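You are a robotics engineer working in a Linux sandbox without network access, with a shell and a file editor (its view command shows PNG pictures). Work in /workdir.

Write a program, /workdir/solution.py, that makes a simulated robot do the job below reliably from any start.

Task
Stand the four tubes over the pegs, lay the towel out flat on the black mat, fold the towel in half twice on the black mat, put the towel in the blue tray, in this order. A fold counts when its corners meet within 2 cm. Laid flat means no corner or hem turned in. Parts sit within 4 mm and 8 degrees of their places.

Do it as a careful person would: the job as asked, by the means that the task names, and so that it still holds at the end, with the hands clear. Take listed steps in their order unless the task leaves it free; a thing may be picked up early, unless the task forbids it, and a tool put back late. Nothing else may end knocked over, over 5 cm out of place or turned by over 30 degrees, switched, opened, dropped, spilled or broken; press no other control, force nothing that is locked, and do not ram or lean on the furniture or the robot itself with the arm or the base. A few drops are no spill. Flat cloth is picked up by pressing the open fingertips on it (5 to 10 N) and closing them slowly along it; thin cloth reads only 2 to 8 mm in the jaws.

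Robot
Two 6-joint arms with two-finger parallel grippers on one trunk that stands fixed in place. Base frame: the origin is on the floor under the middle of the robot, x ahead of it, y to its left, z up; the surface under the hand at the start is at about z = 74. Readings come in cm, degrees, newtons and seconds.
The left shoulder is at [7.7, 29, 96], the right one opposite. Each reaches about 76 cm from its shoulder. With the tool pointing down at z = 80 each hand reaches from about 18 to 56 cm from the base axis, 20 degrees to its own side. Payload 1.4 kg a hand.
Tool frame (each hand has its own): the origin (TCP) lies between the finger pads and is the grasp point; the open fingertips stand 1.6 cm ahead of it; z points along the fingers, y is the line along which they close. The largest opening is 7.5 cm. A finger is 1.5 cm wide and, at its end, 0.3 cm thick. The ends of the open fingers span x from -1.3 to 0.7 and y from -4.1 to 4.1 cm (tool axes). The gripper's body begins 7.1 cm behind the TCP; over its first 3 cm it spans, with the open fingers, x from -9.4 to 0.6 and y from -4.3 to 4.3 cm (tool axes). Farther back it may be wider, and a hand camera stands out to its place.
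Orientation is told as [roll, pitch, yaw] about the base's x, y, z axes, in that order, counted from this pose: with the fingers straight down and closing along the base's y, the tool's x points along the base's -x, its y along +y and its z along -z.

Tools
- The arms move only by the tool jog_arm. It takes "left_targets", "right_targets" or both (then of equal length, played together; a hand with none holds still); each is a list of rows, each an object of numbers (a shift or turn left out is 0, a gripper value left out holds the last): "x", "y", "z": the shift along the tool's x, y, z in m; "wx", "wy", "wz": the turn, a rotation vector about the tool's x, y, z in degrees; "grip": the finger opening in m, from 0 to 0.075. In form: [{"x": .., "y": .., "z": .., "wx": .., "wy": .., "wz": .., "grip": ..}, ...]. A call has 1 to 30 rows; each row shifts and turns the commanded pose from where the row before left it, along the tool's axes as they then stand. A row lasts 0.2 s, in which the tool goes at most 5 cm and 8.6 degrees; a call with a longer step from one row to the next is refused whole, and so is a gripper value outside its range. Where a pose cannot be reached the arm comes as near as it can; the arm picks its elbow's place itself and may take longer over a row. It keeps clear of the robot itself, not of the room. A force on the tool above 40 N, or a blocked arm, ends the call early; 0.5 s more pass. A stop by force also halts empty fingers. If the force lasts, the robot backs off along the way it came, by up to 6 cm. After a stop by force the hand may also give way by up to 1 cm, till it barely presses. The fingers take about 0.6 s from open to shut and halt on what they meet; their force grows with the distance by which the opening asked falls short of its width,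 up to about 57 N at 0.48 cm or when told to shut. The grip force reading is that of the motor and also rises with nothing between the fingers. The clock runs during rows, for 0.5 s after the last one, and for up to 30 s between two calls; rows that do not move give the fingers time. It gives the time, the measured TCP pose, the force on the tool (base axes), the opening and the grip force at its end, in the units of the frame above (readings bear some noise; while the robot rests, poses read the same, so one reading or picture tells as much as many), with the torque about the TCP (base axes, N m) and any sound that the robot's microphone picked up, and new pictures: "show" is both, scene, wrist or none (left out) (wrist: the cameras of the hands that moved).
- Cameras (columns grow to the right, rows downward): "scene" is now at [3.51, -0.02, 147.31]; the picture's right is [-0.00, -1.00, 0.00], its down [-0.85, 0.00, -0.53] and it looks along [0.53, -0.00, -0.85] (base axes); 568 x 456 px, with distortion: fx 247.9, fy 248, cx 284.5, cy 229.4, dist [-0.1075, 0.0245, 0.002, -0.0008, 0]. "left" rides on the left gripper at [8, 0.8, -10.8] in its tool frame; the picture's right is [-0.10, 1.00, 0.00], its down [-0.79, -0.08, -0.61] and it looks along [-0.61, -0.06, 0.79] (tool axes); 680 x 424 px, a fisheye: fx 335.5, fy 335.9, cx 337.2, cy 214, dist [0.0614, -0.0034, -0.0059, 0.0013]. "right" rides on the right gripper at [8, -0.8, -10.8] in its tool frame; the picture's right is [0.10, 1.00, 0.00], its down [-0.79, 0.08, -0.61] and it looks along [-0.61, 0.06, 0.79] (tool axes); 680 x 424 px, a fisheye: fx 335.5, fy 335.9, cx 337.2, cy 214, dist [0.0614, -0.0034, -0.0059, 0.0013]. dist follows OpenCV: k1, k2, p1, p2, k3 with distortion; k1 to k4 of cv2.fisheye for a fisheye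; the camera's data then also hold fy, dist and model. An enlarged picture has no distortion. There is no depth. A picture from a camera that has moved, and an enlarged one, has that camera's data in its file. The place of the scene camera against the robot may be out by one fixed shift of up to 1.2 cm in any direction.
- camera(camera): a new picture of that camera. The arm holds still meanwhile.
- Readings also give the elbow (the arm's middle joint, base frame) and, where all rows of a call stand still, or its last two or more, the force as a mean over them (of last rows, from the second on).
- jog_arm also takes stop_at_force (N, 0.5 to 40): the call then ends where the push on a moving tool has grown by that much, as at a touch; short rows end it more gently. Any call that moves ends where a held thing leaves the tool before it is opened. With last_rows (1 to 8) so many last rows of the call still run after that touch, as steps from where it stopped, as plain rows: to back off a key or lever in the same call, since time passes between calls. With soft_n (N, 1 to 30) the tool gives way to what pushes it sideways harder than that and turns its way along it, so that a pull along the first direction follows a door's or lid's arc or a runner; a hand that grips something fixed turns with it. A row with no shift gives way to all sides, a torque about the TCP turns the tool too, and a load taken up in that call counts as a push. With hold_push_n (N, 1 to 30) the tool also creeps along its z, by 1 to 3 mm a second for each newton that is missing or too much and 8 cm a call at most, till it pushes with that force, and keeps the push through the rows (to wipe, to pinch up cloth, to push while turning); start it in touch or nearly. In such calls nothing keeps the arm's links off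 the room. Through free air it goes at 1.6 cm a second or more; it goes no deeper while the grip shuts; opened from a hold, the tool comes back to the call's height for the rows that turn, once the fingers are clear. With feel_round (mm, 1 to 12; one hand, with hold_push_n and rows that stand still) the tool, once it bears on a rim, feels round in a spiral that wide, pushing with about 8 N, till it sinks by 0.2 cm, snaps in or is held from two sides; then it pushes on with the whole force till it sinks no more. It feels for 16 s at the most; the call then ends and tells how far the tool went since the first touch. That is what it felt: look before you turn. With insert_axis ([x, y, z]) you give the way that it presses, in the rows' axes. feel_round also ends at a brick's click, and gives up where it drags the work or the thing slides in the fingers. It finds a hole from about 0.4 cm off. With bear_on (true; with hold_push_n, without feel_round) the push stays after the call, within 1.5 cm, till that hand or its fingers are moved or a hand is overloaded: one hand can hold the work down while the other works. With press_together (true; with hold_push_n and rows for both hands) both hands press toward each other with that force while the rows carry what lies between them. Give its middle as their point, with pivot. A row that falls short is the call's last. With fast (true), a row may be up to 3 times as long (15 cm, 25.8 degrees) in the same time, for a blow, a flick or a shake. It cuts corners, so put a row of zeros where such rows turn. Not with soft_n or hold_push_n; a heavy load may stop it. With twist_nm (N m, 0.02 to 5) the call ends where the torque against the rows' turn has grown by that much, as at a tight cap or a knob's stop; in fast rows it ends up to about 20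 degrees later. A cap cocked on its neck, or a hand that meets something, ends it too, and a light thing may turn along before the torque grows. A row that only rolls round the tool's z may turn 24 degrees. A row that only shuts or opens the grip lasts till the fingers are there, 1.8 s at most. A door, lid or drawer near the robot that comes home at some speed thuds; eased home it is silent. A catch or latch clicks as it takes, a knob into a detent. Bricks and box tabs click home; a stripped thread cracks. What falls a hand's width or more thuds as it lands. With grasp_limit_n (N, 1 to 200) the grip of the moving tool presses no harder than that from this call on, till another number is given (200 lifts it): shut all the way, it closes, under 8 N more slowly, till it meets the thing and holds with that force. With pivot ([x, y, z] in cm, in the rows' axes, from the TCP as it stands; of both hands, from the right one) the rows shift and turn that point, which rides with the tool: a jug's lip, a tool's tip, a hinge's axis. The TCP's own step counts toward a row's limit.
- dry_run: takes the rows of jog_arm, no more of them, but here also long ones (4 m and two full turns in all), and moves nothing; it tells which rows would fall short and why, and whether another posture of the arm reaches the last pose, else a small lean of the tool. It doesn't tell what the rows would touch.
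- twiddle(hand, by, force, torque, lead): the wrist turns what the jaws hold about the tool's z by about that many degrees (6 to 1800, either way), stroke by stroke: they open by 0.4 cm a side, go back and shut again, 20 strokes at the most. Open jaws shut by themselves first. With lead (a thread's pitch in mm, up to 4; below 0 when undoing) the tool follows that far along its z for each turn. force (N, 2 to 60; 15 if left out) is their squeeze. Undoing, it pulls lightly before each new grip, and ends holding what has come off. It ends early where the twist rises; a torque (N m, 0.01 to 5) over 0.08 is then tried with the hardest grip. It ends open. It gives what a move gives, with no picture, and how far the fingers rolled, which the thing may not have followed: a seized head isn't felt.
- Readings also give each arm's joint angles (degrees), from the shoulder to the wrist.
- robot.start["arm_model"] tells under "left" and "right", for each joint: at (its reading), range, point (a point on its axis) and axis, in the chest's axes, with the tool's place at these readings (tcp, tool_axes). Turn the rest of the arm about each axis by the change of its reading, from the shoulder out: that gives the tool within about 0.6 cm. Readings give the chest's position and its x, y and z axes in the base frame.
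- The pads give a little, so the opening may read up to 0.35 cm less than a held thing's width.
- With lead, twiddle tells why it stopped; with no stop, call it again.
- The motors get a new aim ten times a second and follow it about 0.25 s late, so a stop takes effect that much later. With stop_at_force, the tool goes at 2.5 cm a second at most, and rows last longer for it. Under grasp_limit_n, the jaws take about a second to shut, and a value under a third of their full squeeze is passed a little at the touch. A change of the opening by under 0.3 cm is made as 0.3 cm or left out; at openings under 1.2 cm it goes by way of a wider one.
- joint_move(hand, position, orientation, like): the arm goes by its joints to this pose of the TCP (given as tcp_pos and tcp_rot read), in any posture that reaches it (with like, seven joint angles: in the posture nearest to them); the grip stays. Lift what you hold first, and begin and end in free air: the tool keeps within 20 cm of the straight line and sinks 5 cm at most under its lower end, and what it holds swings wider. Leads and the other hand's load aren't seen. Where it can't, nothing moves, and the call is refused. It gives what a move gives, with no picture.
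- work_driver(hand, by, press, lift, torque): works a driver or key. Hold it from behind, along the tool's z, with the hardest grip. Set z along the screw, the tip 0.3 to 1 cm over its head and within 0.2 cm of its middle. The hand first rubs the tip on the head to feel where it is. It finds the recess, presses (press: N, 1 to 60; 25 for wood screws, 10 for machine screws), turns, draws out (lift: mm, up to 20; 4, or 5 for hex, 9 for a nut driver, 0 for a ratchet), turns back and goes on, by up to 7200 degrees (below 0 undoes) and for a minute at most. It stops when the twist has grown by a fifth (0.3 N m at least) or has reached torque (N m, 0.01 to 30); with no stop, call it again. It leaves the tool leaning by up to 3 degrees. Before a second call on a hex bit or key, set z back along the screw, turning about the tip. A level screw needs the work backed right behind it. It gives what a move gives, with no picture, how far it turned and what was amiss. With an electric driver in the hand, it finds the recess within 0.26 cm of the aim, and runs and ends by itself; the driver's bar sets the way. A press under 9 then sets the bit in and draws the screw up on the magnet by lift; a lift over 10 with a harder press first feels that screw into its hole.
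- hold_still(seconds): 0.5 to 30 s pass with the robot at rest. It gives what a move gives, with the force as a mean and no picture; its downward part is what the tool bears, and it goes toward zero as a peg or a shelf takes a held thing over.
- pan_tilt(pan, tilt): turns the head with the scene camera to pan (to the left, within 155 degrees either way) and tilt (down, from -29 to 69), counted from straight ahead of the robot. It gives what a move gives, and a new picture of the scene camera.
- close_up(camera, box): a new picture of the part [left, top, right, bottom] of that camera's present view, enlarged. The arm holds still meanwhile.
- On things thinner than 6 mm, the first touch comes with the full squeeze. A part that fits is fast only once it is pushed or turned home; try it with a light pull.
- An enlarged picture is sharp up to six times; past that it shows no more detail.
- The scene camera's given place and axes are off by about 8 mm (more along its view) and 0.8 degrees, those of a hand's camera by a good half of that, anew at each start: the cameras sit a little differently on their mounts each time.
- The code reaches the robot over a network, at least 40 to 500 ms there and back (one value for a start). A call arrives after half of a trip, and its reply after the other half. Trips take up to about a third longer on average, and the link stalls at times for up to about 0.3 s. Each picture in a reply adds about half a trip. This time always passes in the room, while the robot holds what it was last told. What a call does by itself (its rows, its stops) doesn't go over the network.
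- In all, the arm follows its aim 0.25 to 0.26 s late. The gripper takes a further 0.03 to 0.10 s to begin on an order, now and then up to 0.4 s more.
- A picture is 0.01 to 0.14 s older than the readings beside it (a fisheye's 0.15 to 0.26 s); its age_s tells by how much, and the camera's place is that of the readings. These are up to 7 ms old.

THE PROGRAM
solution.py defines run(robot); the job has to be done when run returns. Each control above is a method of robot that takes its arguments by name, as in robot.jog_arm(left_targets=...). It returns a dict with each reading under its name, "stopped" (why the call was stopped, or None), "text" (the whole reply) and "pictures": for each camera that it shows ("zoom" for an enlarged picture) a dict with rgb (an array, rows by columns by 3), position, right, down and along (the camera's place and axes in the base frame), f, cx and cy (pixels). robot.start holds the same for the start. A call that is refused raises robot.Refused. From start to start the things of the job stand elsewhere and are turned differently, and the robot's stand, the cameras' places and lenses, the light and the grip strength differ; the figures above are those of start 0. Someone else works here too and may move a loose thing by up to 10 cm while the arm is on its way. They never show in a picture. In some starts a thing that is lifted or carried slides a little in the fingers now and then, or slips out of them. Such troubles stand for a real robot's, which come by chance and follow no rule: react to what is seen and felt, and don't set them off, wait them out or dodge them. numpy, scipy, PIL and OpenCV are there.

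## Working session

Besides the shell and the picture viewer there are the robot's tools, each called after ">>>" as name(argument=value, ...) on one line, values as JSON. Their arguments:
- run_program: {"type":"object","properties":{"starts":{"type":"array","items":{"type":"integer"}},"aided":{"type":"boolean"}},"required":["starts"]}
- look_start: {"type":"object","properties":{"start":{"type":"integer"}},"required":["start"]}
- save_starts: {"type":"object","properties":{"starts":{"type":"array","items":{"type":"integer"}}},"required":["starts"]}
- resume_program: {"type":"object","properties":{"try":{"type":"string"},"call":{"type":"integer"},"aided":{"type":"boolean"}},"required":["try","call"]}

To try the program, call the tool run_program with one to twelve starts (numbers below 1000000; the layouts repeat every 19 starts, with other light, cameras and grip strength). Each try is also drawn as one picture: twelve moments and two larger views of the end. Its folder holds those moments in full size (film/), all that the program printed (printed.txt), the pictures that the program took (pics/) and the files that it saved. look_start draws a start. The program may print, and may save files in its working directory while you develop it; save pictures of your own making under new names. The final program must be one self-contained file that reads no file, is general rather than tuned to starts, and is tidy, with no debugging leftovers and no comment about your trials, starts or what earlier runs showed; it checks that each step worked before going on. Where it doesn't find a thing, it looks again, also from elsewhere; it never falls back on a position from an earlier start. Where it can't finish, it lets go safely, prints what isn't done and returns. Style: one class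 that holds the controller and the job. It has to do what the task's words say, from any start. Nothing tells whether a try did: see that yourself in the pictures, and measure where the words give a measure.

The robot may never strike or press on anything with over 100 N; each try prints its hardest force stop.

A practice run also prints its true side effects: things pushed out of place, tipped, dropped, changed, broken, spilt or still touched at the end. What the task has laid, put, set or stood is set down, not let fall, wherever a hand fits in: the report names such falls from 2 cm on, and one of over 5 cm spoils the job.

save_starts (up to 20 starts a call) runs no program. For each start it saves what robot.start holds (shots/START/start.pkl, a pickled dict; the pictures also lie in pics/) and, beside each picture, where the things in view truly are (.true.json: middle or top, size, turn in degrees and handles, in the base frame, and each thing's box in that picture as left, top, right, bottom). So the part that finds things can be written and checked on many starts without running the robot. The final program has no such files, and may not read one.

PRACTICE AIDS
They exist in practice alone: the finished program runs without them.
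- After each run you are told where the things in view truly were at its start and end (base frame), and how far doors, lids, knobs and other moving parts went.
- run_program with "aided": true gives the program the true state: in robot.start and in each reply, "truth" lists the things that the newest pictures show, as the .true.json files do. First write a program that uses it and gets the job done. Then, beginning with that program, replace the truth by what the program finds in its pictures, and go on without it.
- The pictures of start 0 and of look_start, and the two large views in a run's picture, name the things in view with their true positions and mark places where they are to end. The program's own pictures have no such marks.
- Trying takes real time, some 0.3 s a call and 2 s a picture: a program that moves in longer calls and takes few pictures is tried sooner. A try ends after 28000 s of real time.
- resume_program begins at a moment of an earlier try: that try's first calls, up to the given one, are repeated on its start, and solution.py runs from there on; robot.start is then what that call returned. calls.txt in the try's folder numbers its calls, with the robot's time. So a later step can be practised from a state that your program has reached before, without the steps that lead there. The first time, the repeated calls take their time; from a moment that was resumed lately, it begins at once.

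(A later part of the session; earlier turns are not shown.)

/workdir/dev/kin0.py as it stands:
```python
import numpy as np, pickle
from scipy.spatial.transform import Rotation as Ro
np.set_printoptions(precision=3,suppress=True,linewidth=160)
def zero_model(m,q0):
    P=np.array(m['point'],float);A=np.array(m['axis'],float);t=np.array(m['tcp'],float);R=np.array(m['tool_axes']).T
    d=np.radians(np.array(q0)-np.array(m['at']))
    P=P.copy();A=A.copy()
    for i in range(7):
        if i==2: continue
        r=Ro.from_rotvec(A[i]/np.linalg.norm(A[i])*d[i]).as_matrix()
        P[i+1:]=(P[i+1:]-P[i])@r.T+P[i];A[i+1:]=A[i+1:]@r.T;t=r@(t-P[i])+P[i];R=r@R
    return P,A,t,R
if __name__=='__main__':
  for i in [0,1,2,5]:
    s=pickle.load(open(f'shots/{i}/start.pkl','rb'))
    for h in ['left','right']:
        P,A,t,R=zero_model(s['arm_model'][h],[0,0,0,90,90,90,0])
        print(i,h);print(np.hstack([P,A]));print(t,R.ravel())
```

View /workdir/runs/004_start1/film.png

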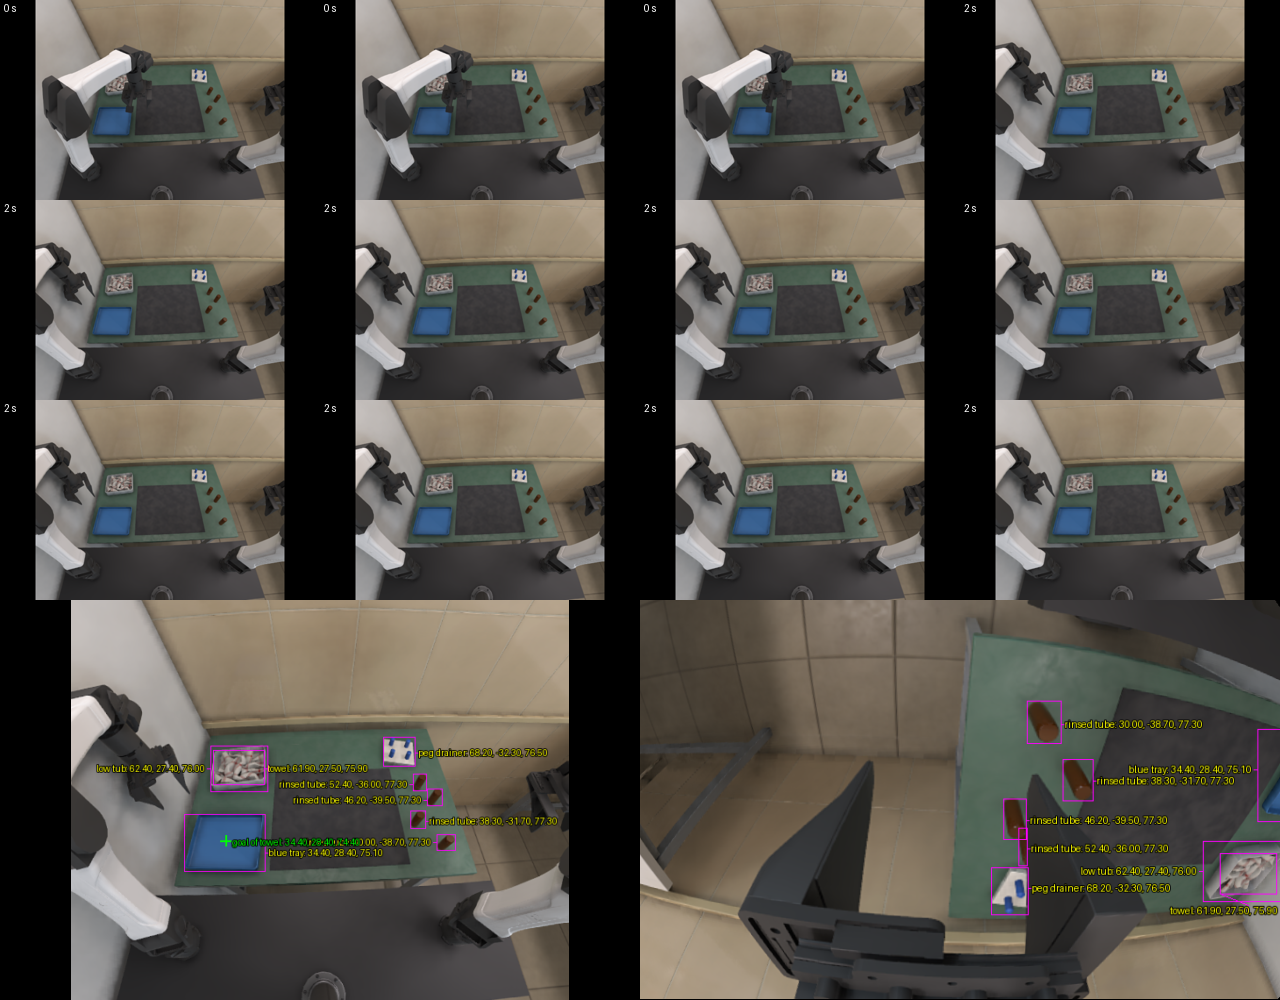

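```bash
cd /workdir; cat > dev/base.py <<'E'
import time, pickle
import numpy as np
import cv2
from scipy.spatial.transform import Rotation as Ro
np.set_printoptions(precision=2, suppress=True, linewidth=170)
DOWN = np.diag([-1.0, 1.0, -1.0])
def rot(axis, deg):
    return Ro.from_euler(axis, deg, degrees=True).as_matrix()
def tool(yaw=0, lean=0, side=0):
    """lean>0: fingers point forward (along the heading)"""
    return rot('z', yaw) @ rot('y', -lean) @ rot('x', side) @ DOWN
def rpy(R):
    return Ro.from_matrix(R @ DOWN).as_euler('xyz', degrees=True)
def ik(hand, p, R):
    base = np.array([6.0, 30.0 if hand == 'left' else -30.0, 96.0])
    w = np.asarray(p, float) - 16.63 * R[:, 2] - 4.4 * R[:, 0] - base
    a = np.arctan2(w[1], w[0])
    Rl = rot('z', -np.degrees(a)) @ R
    z = Rl[:, 2]
    side = np.arcsin(np.clip(z[1], -1, 1))
    pitch = np.arctan2(z[0], -z[2])
    r = np.hypot(w[0], w[1]) - 2.0 - 7.4 * np.sin(pitch); h = w[2] + 7.4 * np.cos(pitch)
    l1, l2, off = 26.4, np.hypot(24.5, 6.0), np.degrees(np.arctan2(6.0, 24.5))
    c = (r * r + h * h - l1 * l1 - l2 * l2) / (2 * l1 * l2)
    if abs(c) > 1: return None
    bend = np.arccos(c)
    q2 = np.degrees(np.arctan2(r, h) - np.arctan2(l2 * np.sin(bend), l1 + l2 * np.cos(bend)))
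    q4 = np.degrees(bend) + off
    q5 = 180 - np.degrees(pitch) - q2 - q4
    M = tool(0, np.degrees(pitch), np.degrees(side)).T @ Rl
    roll = np.degrees(np.arctan2(M[1, 0], M[0, 0]))
    s = -1 if hand == 'left' else 1
    return np.array([s * np.degrees(a), q2, 0, q4, q5, 90 - s * np.degrees(side), s * roll])
LO = np.array([-148, -88, -1, 16, -88, 2, -118.]); HI = np.array([173, 118, 1, 175, 88, 178, 118.])
def margin(hand, p, R):
    q = ik(hand, p, R)
    if q is None: return -99
    m = np.minimum(q - LO, HI - q); m[2] = 99
    return m.min()
def project(cam, P):
    P = np.asarray(P, float); d = P - cam['position']
    x, y, z = d @ cam['right'], d @ cam['down'], d @ cam['along']
    k = cam.get('dist'); model = cam.get('model')
    if model == 'fisheye':
        r = np.hypot(x, y) + 1e-12; t = np.arctan2(r, z); t2 = t * t
        s = t * (1 + t2 * (k[0] + t2 * (k[1] + t2 * (k[2] + t2 * k[3])))) / r
        x, y = x * s, y * s
    else:
        x, y = x / z, y / z
        if model == 'radial':
            r2 = x * x + y * y; s = 1 + r2 * (k[0] + r2 * (k[1] + r2 * k[4]))
            x, y = x * s + 2 * k[2] * x * y + k[3] * (r2 + 2 * x * x), y * s + k[2] * (r2 + 2 * y * y) + 2 * k[3] * x * y
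    return np.stack([cam['cx'] + cam['f'] * x, cam['cy'] + cam.get('fy', cam['f']) * y], -1)
def rays(cam, uv):
    uv = np.asarray(uv, float)
    x = (uv[..., 0] - cam['cx']) / cam['f']; y = (uv[..., 1] - cam['cy']) / cam.get('fy', cam['f'])
    k = cam.get('dist'); model = cam.get('model'); z = np.ones_like(x)
    if model == 'fisheye':
        r = np.hypot(x, y) + 1e-12; t = r.copy()
        for _ in range(8):
            t2 = t * t; t = r / (1 + t2 * (k[0] + t2 * (k[1] + t2 * (k[2] + t2 * k[3]))))
        x, y, z = x / r * np.sin(t), y / r * np.sin(t), np.cos(t)
    elif model == 'radial':
        x0, y0 = x, y
        for _ in range(12):
            r2 = x * x + y * y; s = 1 + r2 * (k[0] + r2 * (k[1] + r2 * k[4]))
            x, y = (x0 - 2 * k[2] * x * y - k[3] * (r2 + 2 * x * x)) / s, (y0 - k[2] * (r2 + 2 * y * y) - 2 * k[3] * x * y) / s
    d = x[..., None] * cam['right'] + y[..., None] * cam['down'] + z[..., None] * cam['along']
    return d / np.linalg.norm(d, axis=-1, keepdims=True)
def on_plane(cam, uv, z):
    d = rays(cam, uv)
    return cam['position'] + d * ((z - cam['position'][2]) / d[..., 2])[..., None]

class Base:
    def __init__(self, robot):
        self.robot = robot; self.now = dict(robot.start); self.cmd = {}
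        for h in ('left', 'right'):
            if h + '_tcp_pos' not in self.now: self.take(robot.hold_still(seconds=0.5))
            self.cmd[h] = self.pose(h)
    def take(self, r):
        self.now.update(r); return r
    def pose(self, h):
        return np.array(self.now[h + '_tcp_pos']), Ro.from_euler('xyz', self.now[h + '_tcp_rot'], degrees=True).as_matrix() @ DOWN
    def force(self, h): return np.array(self.now[h + '_contact_force'])
    def say(self, h, tag=''):
        n = self.now; p, R = self.pose(h); pc, Rc = self.cmd[h]
        print(f"{tag} t={n['t']} {h} p={p} rpy={np.array(n[h+'_tcp_rot'])} err={p-pc} rerr={np.degrees(Ro.from_matrix(R@Rc.T).as_rotvec())} F={self.force(h)} w={n[h+'_width']} g={n[h+'_gripper_force']} {n.get('stopped') or ''}", flush=True)
    def joint(self, h, p, R):
        q = ik(h, p, R)
        r = self.take(self.robot.joint_move(hand=h, position=[float(v) for v in p], orientation=[float(v) for v in rpy(R)], like=[float(v) for v in q]))
        self.cmd[h] = (np.array(p, float), R) if not r['stopped'] else self.pose(h)
        return r
    def line(self, a, b, n):
        v = Ro.from_matrix(a[1].T @ b[1]).as_rotvec()
        return [(a[0] + (np.asarray(b[0]) - a[0]) * s, a[1] @ Ro.from_rotvec(v * s).as_matrix()) for s in np.arange(1, n + 1) / n]
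    def steps(self, a, b, step, turn):
        return int(max(1, np.ceil(np.linalg.norm(np.asarray(b[0]) - a[0]) / step), np.ceil(np.degrees(Ro.from_matrix(a[1].T @ b[1]).magnitude()) / turn)))
    def play(self, paths, grips=None, **kw):
        n = len(next(iter(paths.values())))
        for h, path in paths.items():
            m = min(margin(h, *x) for x in path)
            if m < 0: print('WARNING unreachable', h, m)
        for i in range(0, n, 30):
            args = {}
            for h, path in paths.items():
                rows = []; p, R = self.cmd[h]
                for j, (p1, R1) in enumerate(path[i:i + 30]):
                    d = R.T @ (p1 - p) / 100; w = np.degrees(Ro.from_matrix(R.T @ R1).as_rotvec())
                    row = dict(zip(('x', 'y', 'z', 'wx', 'wy', 'wz'), (round(float(v), 6) for v in (*d, *w))))
                    if grips and h in grips:
                        g = grips[h]; g = g[i + j] if np.ndim(g) else g
                        if g is not None: row['grip'] = round(float(g) / 100, 5)
                    rows.append(row); p, R = p1, R1
                args[h + '_targets'] = rows; self.cmd[h] = (np.array(p, float), R)
            k = dict(kw)
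            if i + 30 < n: k.pop('show', None)
            r = self.take(self.robot.jog_arm(**args, **k))
            if r['stopped']:
                for h in paths: self.cmd[h] = self.pose(h)
                break
        return r
    def move(self, h, p=None, R=None, grip=None, step=4.0, turn=8.0, **kw):
        return self.both({h: [(p, R)]}, grips=None if grip is None else {h: grip}, step=step, turn=turn, **kw)
    def both(self, ways, grips=None, step=4.0, turn=8.0, **kw):
        at = {h: self.cmd[h] for h in ways}; paths = {h: [] for h in ways}
        for i in range(len(next(iter(ways.values())))):
            to = {h: (at[h][0] if ways[h][i][0] is None else np.array(ways[h][i][0], float), at[h][1] if ways[h][i][1] is None else ways[h][i][1]) for h in ways}
            n = max(self.steps(at[h], to[h], step, turn) for h in ways)
            for h in ways: paths[h] += self.line(at[h], to[h], n)
            at = to
        return self.play(paths, grips, **kw)
    def grip(self, h, w, n=1, **kw):
        w0 = self.now[h + '_width']
        return self.play({h: [self.cmd[h]] * n}, {h: list(np.linspace(w0, w, n + 1)[1:])}, **kw)
    def look(self, c='scene'):
        r = self.robot.camera(camera=c); self.now['truth'] = r.get('truth'); self.pic = r['pictures'][c]; return self.pic
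    def zoom(self, c, cam, P, half):
        u, v = project(cam, P); H, W = cam['rgb'].shape[:2]; hv = half * H / W
        u = np.clip(u, half, W - half); v = np.clip(v, hv, H - hv)
        return self.robot.close_up(camera=c, box=[int(u - half), int(v - hv), int(u + half), int(v + hv)])['pictures']['zoom']
    def truth(self, name):
        return [t for t in (self.now.get('truth') or []) if t['name'] == name]
E
cat > dev/t_ik.py <<'E'
import sys; sys.path.insert(0,'dev')
from base import *
from kin0 import zero_model
s=pickle.load(open('shots/0/start.pkl','rb'))
rng=np.random.default_rng(0)
for h in ['left','right']:
    for k in range(3):
        q=np.array([rng.uniform(-40,40),rng.uniform(0,60),0,rng.uniform(40,120),rng.uniform(-40,80),rng.uniform(40,140),rng.uniform(-100,100)])
        P,A,t,R=zero_model(s['arm_model'][h],q)
        print(q, ik(h,t+[0,0,96],R))
    R=Ro.from_euler('xyz',s[h+'_tcp_rot'],degrees=True).as_matrix()@DOWN
    print(R.T, s['arm_model'][h]['tool_axes'])
print(ik('left',[36.78,34.9,97.76],Ro.from_euler('xyz',[-4.7,0.9,32.1],degrees=True).as_matrix()@DOWN))
for z in [75.5,80,90,100,110,120]:
    for lean in [-20,0,15,30,45,60,75,90]:
        ok=[x for x in np.arange(0,90,0.5) if margin('right',[x,-30,z],tool(0,lean))>2]
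        print(z,lean,(ok[0],ok[-1]) if ok else None, end=' | ')
    print()
E
python3 dev/t_ik.py
```

```text
[ 10.957  16.187   0.     43.278 -38.017 121.327  82.551] [ 10.965  16.225   0.     43.189 -37.971 121.332  82.541]
[  8.531  43.77    0.     83.49   72.209 121.585 -99.452] [  8.518  43.78    0.     83.475  72.203 121.593 -99.473]
[ 28.592   2.015   0.     98.372 -18.921 126.318   8.292] [ 28.588   2.036   0.     98.347 -18.919 126.314   8.29 ]
[[-1.     0.016  0.   ]
 [ 0.016  1.    -0.012]
 [-0.    -0.012 -1.   ]] [[-0.9999, 0.0155, -0.0008], [0.0155, 0.9998, -0.0122], [0.0006, -0.0122, -0.9999]]
[-16.023  25.361   0.     42.266 -25.086 107.062  29.438] [-16.021  25.366   0.     42.271 -25.094 107.057  29.432]
[  9.231  23.021   0.    119.777  77.7   108.554  30.092] [  9.233  23.029   0.    119.772  77.7   108.549  30.085]
[ 15.076  23.335   0.     50.808  46.579  92.535 -37.952] [ 15.082  23.323   0.     50.854  46.548  92.533 -37.957]
[[-1.    -0.005  0.007]
 [-0.005  1.     0.012]
 [-0.007  0.012 -1.   ]] [[-1.0, -0.0051, 0.0069], [-0.005, 0.9999, 0.0114], [-0.007, 0.0114, -0.9999]]
[-14.083  17.092   0.     85.696  76.611  85.253  18.079]
75.5 -20 (np.float64(5.5), np.float64(46.0)) | 75.5 0 (np.float64(12.5), np.float64(55.0)) | 75.5 15 (np.float64(19.0), np.float64(61.0)) | 75.5 30 (np.float64(25.5), np.float64(67.5)) | 75.5 45 (np.float64(31.5), np.float64(73.0)) | 75.5 60 (np.float64(39.0), np.float64(77.5)) | 75.5 75 (np.float64(53.0), np.float64(80.5)) | 75.5 90 (np.float64(65.0), np.float64(81.0)) | 
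80 -20 (np.float64(4.0), np.float64(45.0)) | 80 0 (np.float64(8.5), np.float64(54.5)) | 80 15 (np.float64(14.5), np.float64(60.5)) | 80 30 (np.float64(22.5), np.float64(67.0)) | 80 45 (np.float64(30.5), np.float64(73.0)) | 80 60 (np.float64(36.0), np.float64(78.0)) | 80 75 (np.float64(49.0), np.float64(81.0)) | 80 90 (np.float64(63.5), np.float64(82.0)) | 
90 -20 (np.float64(3.0), np.float64(38.0)) | 90 0 (np.float64(6.0), np.float64(50.5)) | 90 15 (np.float64(8.0), np.float64(58.0)) | 90 30 (np.float64(11.0), np.float64(64.5)) | 90 45 (np.float64(18.0), np.float64(71.5)) | 90 60 (np.float64(24.5), np.float64(77.0)) | 90 75 (np.float64(38.5), np.float64(81.0)) | 90 90 (np.float64(54.0), np.float64(83.5)) | 
100 -20 None | 100 0 (np.float64(17.0), np.float64(39.5)) | 100 15 (np.float64(13.5), np.float64(52.0)) | 100 30 (np.float64(12.0), np.float64(60.0)) | 100 45 (np.float64(15.0), np.float64(67.0)) | 100 60 (np.float64(18.5), np.float64(74.0)) | 100 75 (np.float64(26.0), np.float64(79.5)) | 100 90 (np.float64(36.5), np.float64(82.5)) | 
110 -20 None | 110 0 None | 110 15 None | 110 30 (np.float64(19.5), np.float64(51.5)) | 110 45 (np.float64(15.0), np.float64(60.5)) | 110 60 (np.float64(18.5), np.float64(68.5)) | 110 75 (np.float64(21.0), np.float64(75.0)) | 110 90 (np.float64(25.0), np.float64(80.0)) | 
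120 -20 None | 120 0 None | 120 15 None | 120 30 None | 120 45 (np.float64(24.5), np.float64(48.0)) | 120 60 (np.float64(18.5), np.float64(59.0)) | 120 75 (np.float64(21.0), np.float64(68.0)) | 120 90 (np.float64(23.0), np.float64(75.0)) | 
```

```bash
cd /workdir; cat > dev/e1.py <<'E'
def run(robot):
    t0=time.time(); b=Base(robot)
    b.joint('left',[18,28,95],tool(0)); b.say('left')
    cam=b.look()
    T={t['name']:t for t in b.now['truth']}
    z=b.zoom('scene',cam,T['towel']['centre'],47); print({k:(v if k!='rgb' else v.shape) for k,v in z.items()})
    b.zoom('scene',cam,T['peg drainer']['centre'],47); print(time.time()-t0)
    b.joint('right',[35,-32,95],tool(0)); b.say('right')
    for d in [(0.5,0,0),(0.5,0,0),(0.5,0,0),(-0.5,0,0),(-0.5,0,0),(0,0.5,0),(0,0.5,0),(0,-0.5,0),(0,-0.5,0),(0,0,0.5),(0,0,0.5),(0,0,-0.5),(0,0,-0.5),(0,0,-5),(0,0,0),(0,0,0.2),(0,0,0.2),(0,0,0.2)]:
        b.move('right',b.cmd['right'][0]+d); b.say('right',str(d))
    print(time.time()-t0)
    b.move('right',[38,-32,88],show='wrist'); b.say('right')
    b.move('right',[66,-32.3,90],tool(0,40),show='both'); b.say('right')
    b.move('right',[67,-32.3,83],tool(0,40),show='both'); b.say('right')
    z=b.zoom('right',b.now['pictures']['right'],T['peg drainer']['centre'],120); print({k:(v if k!='rgb' else v.shape) for k,v in z.items()})
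    b.move('left',[58,27,90],tool(0,25),show='both'); b.say('left')
    z=b.zoom('left',b.now['pictures']['left'],T['towel']['centre'],170)
    print(time.time()-t0)
E
cat dev/base.py dev/e1.py > solution.py
```

```text
(no output)
```

>>> run_program(starts=[1], aided=true)

```text
start 1: the program ran to its end; ended at 34 s after 29 calls; force stops 0; side effects: none; picture: runs/005_start1/film.png
truly, at the start (base frame, cm): peg drainer middle [68.2, -32.3, 76.5], turned -11.0 degrees; rinsed tube middle [46.2, -39.5, 77.3], turned 118.0 degrees; rinsed tube middle [52.4, -36.0, 77.3], turned 145.0 degrees; rinsed tube middle [30.0, -38.7, 77.3], turned -11.0 degrees; rinsed tube middle [38.3, -31.7, 77.3], turned 26.0 degrees; towel middle [61.9, 27.5, 75.9], its own corners [[57.2, 32.6, 77.2], [57.3, 18.4, 74.5], [70.6, 19.3, 74.5], [68.7, 36.3, 74.8]], 31% lying open; black mat top [43.0, -6.5, 74.3], turned -90.0 degrees; tray top [34.4, 28.4, 74.4], turned -92.0 degrees; blue tray middle [34.4, 28.4, 75.1], turned -92.0 degrees; low tub middle [62.4, 27.4, 76.0], turned -85.0 degrees
truly, at the end (base frame, cm): peg drainer middle [68.2, -32.3, 76.5], turned -11.0 degrees; rinsed tube middle [46.2, -39.5, 77.3], turned 118.0 degrees; rinsed tube middle [52.4, -36.0, 77.3], turned 145.0 degrees; rinsed tube middle [30.0, -38.7, 77.3], turned -11.0 degrees; rinsed tube middle [38.3, -31.7, 77.3], turned 26.0 degrees; towel middle [61.9, 27.5, 75.9], its own corners [[57.2, 32.6, 77.2], [57.3, 18.4, 74.5], [70.6, 19.3, 74.5], [68.7, 36.3, 74.8]], 31% lying open; black mat top [43.0, -6.5, 74.3], turned -90.0 degrees; tray top [34.4, 28.4, 74.4], turned -92.0 degrees; low tub middle [62.4, 27.4, 76.0], turned -85.0 degrees; blue tray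 middle [34.4, 28.4, 75.1], turned -92.0 degrees
.  0.4] F=[ 5.8 -2.5  1.5] w=7.5 g=0.1 
(0, -0.5, 0) t=13.1 right p=[ 35.52 -31.34  94.74] rpy=[0.1 1.  0. ] err=[ 0.02  0.16 -0.26] rerr=[ 0.1  1.  -0. ] F=[ 4.  -0.2  0.4] w=7.5 g=0.1 
(0, -0.5, 0) t=14.1 right p=[ 35.51 -31.63  94.73] rpy=[ 0.1  1.  -0.4] err=[ 0.01  0.37 -0.27] rerr=[ 0.1  1.  -0.4] F=[4.2 1.1 0.2] w=7.5 g=0.0 
(0, 0, 0.5) t=15.2 right p=[ 35.46 -31.64  94.76] rpy=[ 0.1  1.1 -0.3] err=[-0.04  0.36 -0.74] rerr=[ 0.1  1.1 -0.3] F=[ 0.3  1.3 -3.7] w=7.5 g=0.1 
(0, 0, 0.5) t=16.2 right p=[ 35.39 -31.66  94.99] rpy=[ 0.1  1.3 -0.3] err=[-0.11  0.34 -1.01] rerr=[ 0.1  1.3 -0.3] F=[-1.   1.  -3.7] w=7.5 g=0.1 
(0, 0, -0.5) t=17.3 right p=[ 35.43 -31.67  95.02] rpy=[ 0.1  1.2 -0.3] err=[-0.07  0.33 -0.48] rerr=[ 0.1  1.2 -0.3] F=[ 2.3  1.3 -0.2] w=7.5 g=0.1 
(0, 0, -0.5) t=18.4 right p=[ 35.47 -31.68  94.87] rpy=[ 0.1  1.  -0.3] err=[-0.03  0.32 -0.13] rerr=[ 0.1  1.  -0.3] F=[6.5 1.3 2.9] w=7.5 g=0.1 
(0, 0, -5) t=19.6 right p=[ 35.13 -31.64  90.8 ] rpy=[ 0.1  0.4 -0.3] err=[-0.37  0.36  0.8 ] rerr=[ 0.1  0.4 -0.3] F=[0.2 0.2 2.2] w=7.5 g=0.1 
(0, 0, 0) t=20.7 right p=[ 35.68 -31.68  90.69] rpy=[ 0.1 -0.8 -0.3] err=[0.18 0.32 0.69] rerr=[ 0.1 -0.8 -0.3] F=[-0.3  0.4  2.9] w=7.5 g=0.0 
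(0, 0, 0.2) t=21.8 right p=[ 35.67 -31.68  90.69] rpy=[ 0.1 -0.8 -0.3] err=[0.17 0.32 0.49] rerr=[ 0.1 -0.8 -0.3] F=[-1.8  0.5  1. ] w=7.5 g=0.0 
(0, 0, 0.2) t=22.8 right p=[ 35.66 -31.68  90.69] rpy=[ 0.1 -0.8 -0.3] err=[0.16 0.32 0.29] rerr=[ 0.1 -0.8 -0.3] F=[-2.5  0.9  1.1] w=7.5 g=0.0 
(0, 0, 0.2) t=23.9 right p=[ 35.64 -31.69  90.7 ] rpy=[ 0.1 -0.7 -0.3] err=[0.14 0.31 0.1 ] rerr=[ 0.1 -0.7 -0.3] F=[-3.4  1.2 -0.4] w=7.5 g=0.0 
19.836273670196533
 t=24.9 right p=[ 37.03 -31.72  88.06] rpy=[ 0.2  1.6 -0.2] err=[-0.97  0.28  0.06] rerr=[ 0.2  1.6 -0.2] F=[-7.   0.3 -1.8] w=7.5 g=0.1 
 t=27.6 right p=[ 65.19 -32.56  90.49] rpy=[ -1.4 -38.8   0.7] err=[-0.81 -0.26  0.49] rerr=[-1.09  1.19 -0.19] F=[-12.1   0.   -2.2] w=7.5 g=0.1 
 t=29.2 right p=[ 66.3  -32.6   83.78] rpy=[ -1.3 -38.7   0.6] err=[-0.7  -0.3   0.78] rerr=[-1.01  1.29 -0.22] F=[ 0.8 -1.1  2.3] w=7.5 g=0.1 
{'position': array([ 53.86, -33.24,  87.14]), 'right': array([-0.07,  0.99, -0.08]), 'down': array([0.2 , 0.09, 0.97]), 'along': array([ 0.98,  0.05, -0.21]), 'f': 817.0, 'cx': 303.5, 'cy': 700.8, 'age_s': 0.245, 'rgb': (680, 680, 3)}
 t=33.2 left p=[58.05 26.34 90.85] rpy=[ -1.  -26.5   0.1] err=[ 0.05 -0.66  0.85] rerr=[-0.9  -1.5  -0.33] F=[-10.7  -0.2  -2.5] w=7.5 g=0.0 
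32.81956648826599
```

```bash
cd /workdir; head -16 runs/005_start1/printed.txt; ls runs/005_start1/pics/*.png; python3 -c "
import cv2,glob
for f in sorted(glob.glob('runs/005_start1/pics/*.png')): print(f,cv2.imread(f).shape)"
```

```text
 t=1.5 left p=[17.67 27.8  95.31] rpy=[0.  1.1 1.5] err=[-0.33 -0.2   0.31] rerr=[-0.01  1.1   1.5 ] F=[ 1.8 -2.7  2. ] w=7.5 g=0.0 
{'position': array([  3.34,  -0.32, 147.15]), 'right': array([-0.04, -1.  ,  0.  ]), 'down': array([-0.86,  0.03, -0.52]), 'along': array([ 0.52, -0.02, -0.86]), 'f': 1630.8, 'cx': 836.4, 'cy': 458.7, 'age_s': 0.026, 'rgb': (453, 568, 3)}
4.309992551803589
 t=4.6 right p=[ 34.85 -32.05  95.68] rpy=[ 0.1 -0.3  2.9] err=[-0.15 -0.05  0.68] rerr=[ 0.11 -0.3   2.9 ] F=[0.8 0.4 2.3] w=7.5 g=0.0 
(0.5, 0, 0) t=5.6 right p=[ 35.04 -31.89  95.33] rpy=[0.1 0.  0.8] err=[-0.46  0.11  0.33] rerr=[0.1 0.  0.8] F=[-3.5  0.7 -0.4] w=7.5 g=0.0 
(0.5, 0, 0) t=6.7 right p=[ 35.3  -31.92  95.1 ] rpy=[0.1 0.4 0.8] err=[-0.7   0.08  0.1 ] rerr=[0.1 0.4 0.8] F=[-7.6  0.1 -3.3] w=7.5 g=0.1 
(0.5, 0, 0) t=7.7 right p=[ 35.97 -31.9   95.08] rpy=[0.1 0.1 0.7] err=[-0.53  0.1   0.08] rerr=[0.1 0.1 0.7] F=[-7.6  0.4 -2.2] w=7.5 g=0.1 
(-0.5, 0, 0) t=8.8 right p=[ 35.99 -31.91  95.09] rpy=[0.1 0.  0.6] err=[-0.01  0.09  0.09] rerr=[0.1 0.  0.6] F=[1.1 0.2 1.1] w=7.5 g=0.0 
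(-0.5, 0, 0) t=9.9 right p=[ 35.56 -31.9   94.77] rpy=[0.1 0.8 0.6] err=[ 0.06  0.1  -0.23] rerr=[0.1 0.8 0.6] F=[ 6.8 -0.5  1.3] w=7.5 g=0.0 
(0, 0.5, 0) t=10.9 right p=[ 35.53 -31.71  94.76] rpy=[0.2 1.  0.4] err=[ 0.03 -0.21 -0.24] rerr=[0.2 1.  0.4] F=[ 7.3 -2.8  2.8] w=7.5 g=0.0 
(0, 0.5, 0) t=12.0 right p=[ 35.56 -31.23  94.75] rpy=[0.2 1.  0.4] err=[ 0.06 -0.23 -0.25] rerr=[0.2 1.  0.4] F=[ 5.8 -2.5  1.5] w=7.5 g=0.1 
(0, -0.5, 0) t=13.1 right p=[ 35.52 -31.34  94.74] rpy=[0.1 1.  0. ] err=[ 0.02  0.16 -0.26] rerr=[ 0.1  1.  -0. ] F=[ 4.  -0.2  0.4] w=7.5 g=0.1 
(0, -0.5, 0) t=14.1 right p=[ 35.51 -31.63  94.73] rpy=[ 0.1  1.  -0.4] err=[ 0.01  0.37 -0.27] rerr=[ 0.1  1.  -0.4] F=[4.2 1.1 0.2] w=7.5 g=0.0 
(0, 0, 0.5) t=15.2 right p=[ 35.46 -31.64  94.76] rpy=[ 0.1  1.1 -0.3] err=[-0.04  0.36 -0.74] rerr=[ 0.1  1.1 -0.3] F=[ 0.3  1.3 -3.7] w=7.5 g=0.1 
(0, 0, 0.5) t=16.2 right p=[ 35.39 -31.66  94.99] rpy=[ 0.1  1.3 -0.3] err=[-0.11  0.34 -1.01] rerr=[ 0.1  1.3 -0.3] F=[-1.   1.  -3.7] w=7.5 g=0.1 
(0, 0, -0.5) t=17.3 right p=[ 35.43 -31.67  95.02] rpy=[ 0.1  1.2 -0.3] err=[-0.07  0.33 -0.48] rerr=[ 0.1  1.2 -0.3] F=[ 2.3  1.3 -0.2] w=7.5 g=0.1 
runs/005_start1/pics/000_left.png
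runs/005_start1/pics/000_right.png
runs/005_start1/pics/000_scene.png
runs/005_start1/pics/002_scene.png
runs/005_start1/pics/003_zoom.png
runs/005_start1/pics/004_zoom.png
runs/005_start1/pics/028_right.png
runs/005_start1/pics/029_right.png
runs/005_start1/pics/029_scene.png
runs/005_start1/pics/030_right.png
runs/005_start1/pics/030_scene.png
runs/005_start1/pics/031_zoom.png
runs/005_start1/pics/032_left.png
runs/005_start1/pics/032_scene.png
runs/005_start1/pics/033_zoom.png
runs/005_start1/pics/000_left.png (424, 680, 3)
runs/005_start1/pics/000_right.png (424, 680, 3)
runs/005_start1/pics/000_scene.png (456, 568, 3)
runs/005_start1/pics/002_scene.png (456, 568, 3)
runs/005_start1/pics/003_zoom.png (453, 568, 3)
runs/005_start1/pics/004_zoom.png (453, 568, 3)
runs/005_start1/pics/028_right.png (424, 680, 3)
runs/005_start1/pics/029_right.png (424, 680, 3)
runs/005_start1/pics/029_scene.png (456, 568, 3)
runs/005_start1/pics/030_right.png (424, 680, 3)
runs/005_start1/pics/030_scene.png (456, 568, 3)
runs/005_start1/pics/031_zoom.png (680, 680, 3)
runs/005_start1/pics/032_left.png (424, 680, 3)
runs/005_start1/pics/032_scene.png (456, 568, 3)
runs/005_start1/pics/033_zoom.png (680, 680, 3)
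```

```bash
cd /workdir; cat > dev/mont.py <<'E'
import sys,cv2,numpy as np,os
# usage: mont.py out cols width files...
def mont(out,cols,w,files,label=True):
    ims=[]
    for f in files:
        im=cv2.imread(f) if isinstance(f,str) else f
        im=cv2.resize(im,(w,int(im.shape[0]*w/im.shape[1])),interpolation=cv2.INTER_AREA if w<im.shape[1] else cv2.INTER_CUBIC)
        if label and isinstance(f,str):
            parts=f.split('/'); t=(parts[1].replace('_start',':')+' ' if parts[0]=='runs' else '')+parts[-1][:-4]
            cv2.putText(im,t,(3,13),0,0.42,(0,0,0),3);cv2.putText(im,t,(3,13),0,0.42,(0,255,255),1)
        ims.append(im)
    rows=[]
    for i in range(0,len(ims),cols):
        r=ims[i:i+cols];h=max(x.shape[0] for x in r)
        row=np.zeros((h,w*cols,3),np.uint8)
        for j,x in enumerate(r): row[:x.shape[0],j*w:(j+1)*w]=x
        rows.append(row)
    cv2.imwrite(out,np.vstack(rows))
if __name__=='__main__':
    mont(sys.argv[1],int(sys.argv[2]),int(sys.argv[3]),sys.argv[4:])
E
P=runs/005_start1/pics; python3 dev/mont.py pics/m.png 3 600 $P/003_zoom.png $P/004_zoom.png $P/030_scene.png $P/028_right.png $P/030_right.png $P/032_left.png $P/031_zoom.png $P/033_zoom.png $P/032_scene.png
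```

```text
(no output)
```

View /workdir/pics/m.png

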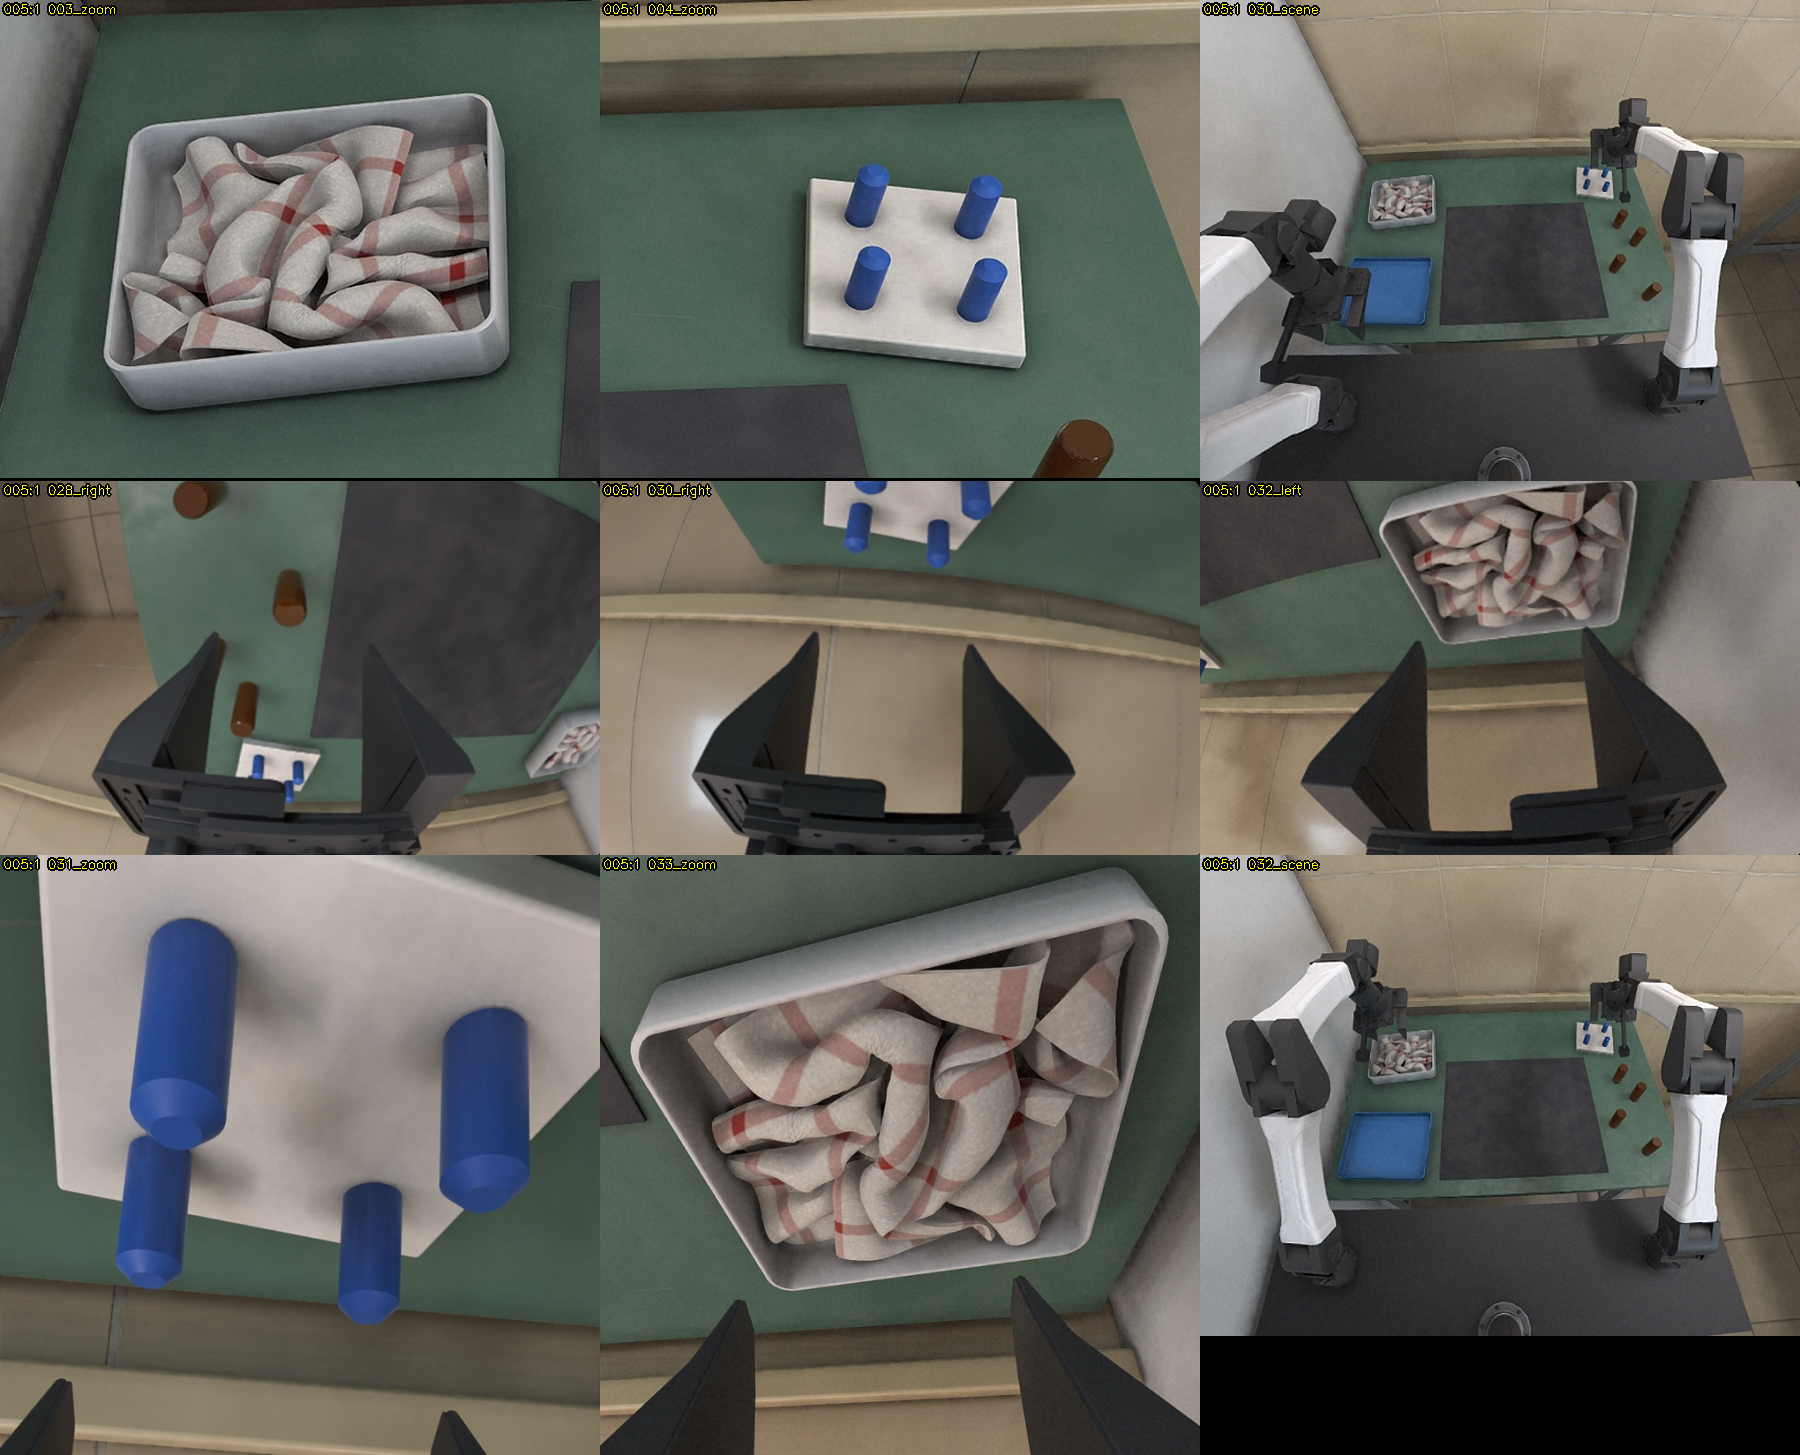

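```bash
cd /workdir; cat > dev/e2.py <<'E'
def run(robot):
    t0=time.time(); b=Base(robot)
    T={t['name']:t for t in b.now['truth']}
    c=np.array(T['towel']['centre']); m=np.array(T['black mat']['top'])
    b.joint('left',[c[0]-3,c[1],88],tool(0,25)); b.say('left')
    b.move('left',[c[0]-1,c[1],80],grip=5); b.say('left')
    b.move('left',[c[0]-1,c[1],77],step=1); b.say('left'); print(time.time()-t0)
    b.grip('left',0,5,show='both'); b.say('left'); print(time.time()-t0)
    b.move('left',[c[0]-5,c[1],105],tool(0,45),show='both'); b.say('left'); print(time.time()-t0, b.truth('towel'))
    b.move('left',[m[0],m[1]+5,110],tool(-40,55),show='both'); b.say('left'); print(time.time()-t0, b.truth('towel'))
    cam=b.now['pictures']['scene']
    b.zoom('scene',cam,[m[0],m[1]+5,98],120)
    b.move('left',[m[0],m[1]+12,95],tool(-30,30)); b.say('left')
    b.move('left',[m[0],m[1]-12,79],tool(-40,10),step=3,show='scene'); b.say('left'); print(time.time()-t0, b.truth('towel'))
    b.grip('left',5,2); b.say('left')
    b.move('left',[m[0],m[1]-12,90],tool(-40,10));
    b.joint('left',[18,28,95],tool(0)); print(time.time()-t0)
    cam=b.look(); print(b.truth('towel'))
    b.zoom('scene',cam,m,95); print(time.time()-t0)
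E
cat dev/base.py dev/e2.py > solution.py
```

```text
(no output)
```

>>> run_program(starts=[1], aided=true)

```text
start 1: the program ran to its end; ended at 29 s after 14 calls; force stops 0; side effects: none; picture: runs/006_start1/film.png
truly, at the start (base frame, cm): peg drainer middle [68.2, -32.3, 76.5], turned -11.0 degrees; rinsed tube middle [46.2, -39.5, 77.3], turned 118.0 degrees; rinsed tube middle [52.4, -36.0, 77.3], turned 145.0 degrees; rinsed tube middle [30.0, -38.7, 77.3], turned -11.0 degrees; rinsed tube middle [38.3, -31.7, 77.3], turned 26.0 degrees; towel middle [61.9, 27.5, 75.9], its own corners [[57.2, 32.6, 77.2], [57.3, 18.4, 74.5], [70.6, 19.3, 74.5], [68.7, 36.3, 74.8]], 31% lying open; black mat top [43.0, -6.5, 74.3], turned -90.0 degrees; tray top [34.4, 28.4, 74.4], turned -92.0 degrees; blue tray middle [34.4, 28.4, 75.1], turned -92.0 degrees; low tub middle [62.4, 27.4, 76.0], turned -85.0 degrees
truly, at the end (base frame, cm): peg drainer middle [68.2, -32.3, 76.5], turned -11.0 degrees; rinsed tube middle [46.2, -39.5, 77.3], turned 118.0 degrees; rinsed tube middle [52.4, -36.0, 77.3], turned 145.0 degrees; rinsed tube middle [30.0, -38.7, 77.3], turned -11.0 degrees; rinsed tube middle [38.3, -31.7, 77.3], turned 26.0 degrees; towel middle [44.1, -5.2, 76.1], its own corners [[44.4, 6.2, 75.2], [34.7, -0.2, 74.4], [49.9, -0.3, 74.4], [46.4, -0.7, 74.4]], 25% lying open; black mat top [43.0, -6.5, 74.3], turned -90.0 degrees; tray top [34.4, 28.4, 74.4], turned -92.0 degrees; blue tray middle [34.4, 28.4, 75.1], turned -92.0 degrees
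3 -0.79] rerr=[-0.77  3.37  4.02] F=[-12.4   2.6  -3.1] w=7.5 g=0.0 
 t=2.8 left p=[60.06 27.55 80.28] rpy=[  0.  -23.6   0.6] err=[-0.84  0.05  0.28] rerr=[-0.01  1.4   0.6 ] F=[-7.6  0.7  0.9] w=5.0 g=0.0 
 t=4.2 left p=[61.27 27.56 78.65] rpy=[ -0.1 -26.1   0.7] err=[0.37 0.06 1.65] rerr=[-0.08 -1.1   0.66] F=[ 0.5 -0.6  3. ] w=5.0 g=0.1 
5.902494668960571
 t=11.5 left p=[61.32 27.57 78.55] rpy=[ -0.1 -26.3   0.7] err=[0.42 0.07 1.55] rerr=[-0.08 -1.3   0.66] F=[-1.1 -0.1  3.1] w=0.28 g=14.1 
24.197503328323364
 t=14.3 left p=[ 57.44  27.62 103.66] rpy=[ -1.1 -44.2   1.1] err=[ 0.54  0.12 -1.34] rerr=[-0.79  0.79  0.33] F=[ 0.6  0.7 -2.8] w=0.28 g=13.7 
34.67150068283081 [{'name': 'towel', 'centre': [59.7, 27.7, 93.3], 'corners': [[52.7, 22.0, 90.8], [66.0, 25.0, 85.5], [62.4, 33.7, 90.5], [51.3, 29.6, 92.8]], 'top_z': 103.0, 'own_corners': [[58.2, 29.8, 81.9], [53.8, 24.3, 83.9], [66.7, 28.3, 87.1], [66.0, 25.0, 85.5]], 'lies_open': 0.16}]
 t=17.3 left p=[ 42.79  -0.78 108.41] rpy=[ -0.6 -52.1 -38.4] err=[-0.21  0.72 -1.59] rerr=[1.56 2.47 1.12] F=[-4.4  2.2 -5.4] w=0.28 g=12.7 
43.9559440612793 [{'name': 'towel', 'centre': [44.3, -2.1, 97.8], 'corners': [[46.2, -8.0, 92.0], [51.0, -1.4, 94.2], [40.5, 5.1, 96.7], [35.4, -0.7, 95.2]], 'top_z': 107.5, 'own_corners': [[45.3, -0.8, 86.4], [37.8, -0.6, 88.3], [47.4, -7.7, 91.7], [44.1, -8.3, 90.3]], 'lies_open': 0.15}]
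 t=20.1 left p=[43.37  4.78 96.19] rpy=[ -0.4 -32.2 -31.1] err=[ 0.37 -0.72  1.19] rerr=[-1.41 -1.72 -1.31] F=[ 0.2 -1.2  2.1] w=0.28 g=12.6 
WARNING unreachable left -99
 t=22.5 left p=[ 43.36 -11.    85.24] rpy=[ -0.5 -19.1 -37. ] err=[0.36 7.5  6.24] rerr=[-6.04 -6.82  2.87] F=[-7.5  8.2  0.8] w=0.28 g=13.3 
59.34015154838562 [{'name': 'towel', 'centre': [44.0, -4.8, 76.4], 'corners': [[41.4, -11.4, 76.6], [53.2, -3.1, 74.9], [44.5, 6.3, 75.2], [34.6, 0.4, 74.4]], 'top_z': 82.7, 'own_corners': [[44.5, 6.3, 75.2], [34.6, 0.4, 74.4], [49.8, -0.2, 74.4], [46.4, -0.7, 74.4]], 'lies_open': 0.23}]
WARNING unreachable left -99
 t=24.3 left p=[42.3  -9.77 82.35] rpy=[  0.6 -13.7 -37.3] err=[-0.7   8.73  3.35] rerr=[-1.85 -3.26  2.82] F=[ 0.7 -0.2 -4.5] w=4.97 g=0.0 
WARNING unreachable left -99
66.2490119934082
[{'name': 'towel', 'centre': [44.1, -5.2, 76.1], 'corners': [[42.8, -13.1, 76.0], [53.5, -3.4, 75.0], [44.4, 6.2, 75.2], [34.7, -0.2, 74.4]], 'top_z': 81.1, 'own_corners': [[44.4, 6.2, 75.2], [34.7, -0.2, 74.4], [49.9, -0.3, 74.4], [46.4, -0.7, 74.4]], 'lies_open': 0.25}]
68.11961627006531
```

```bash
cd /workdir; P=runs/006_start1/pics; ls $P/*.png | tail -n +4; python3 dev/mont.py pics/m.png 3 560 $(ls $P/*.png | tail -n +4)
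```

```text
runs/006_start1/pics/004_left.png
runs/006_start1/pics/004_scene.png
runs/006_start1/pics/005_left.png
runs/006_start1/pics/005_scene.png
runs/006_start1/pics/006_left.png
runs/006_start1/pics/006_scene.png
runs/006_start1/pics/007_zoom.png
runs/006_start1/pics/009_scene.png
runs/006_start1/pics/014_scene.png
runs/006_start1/pics/015_zoom.png
```

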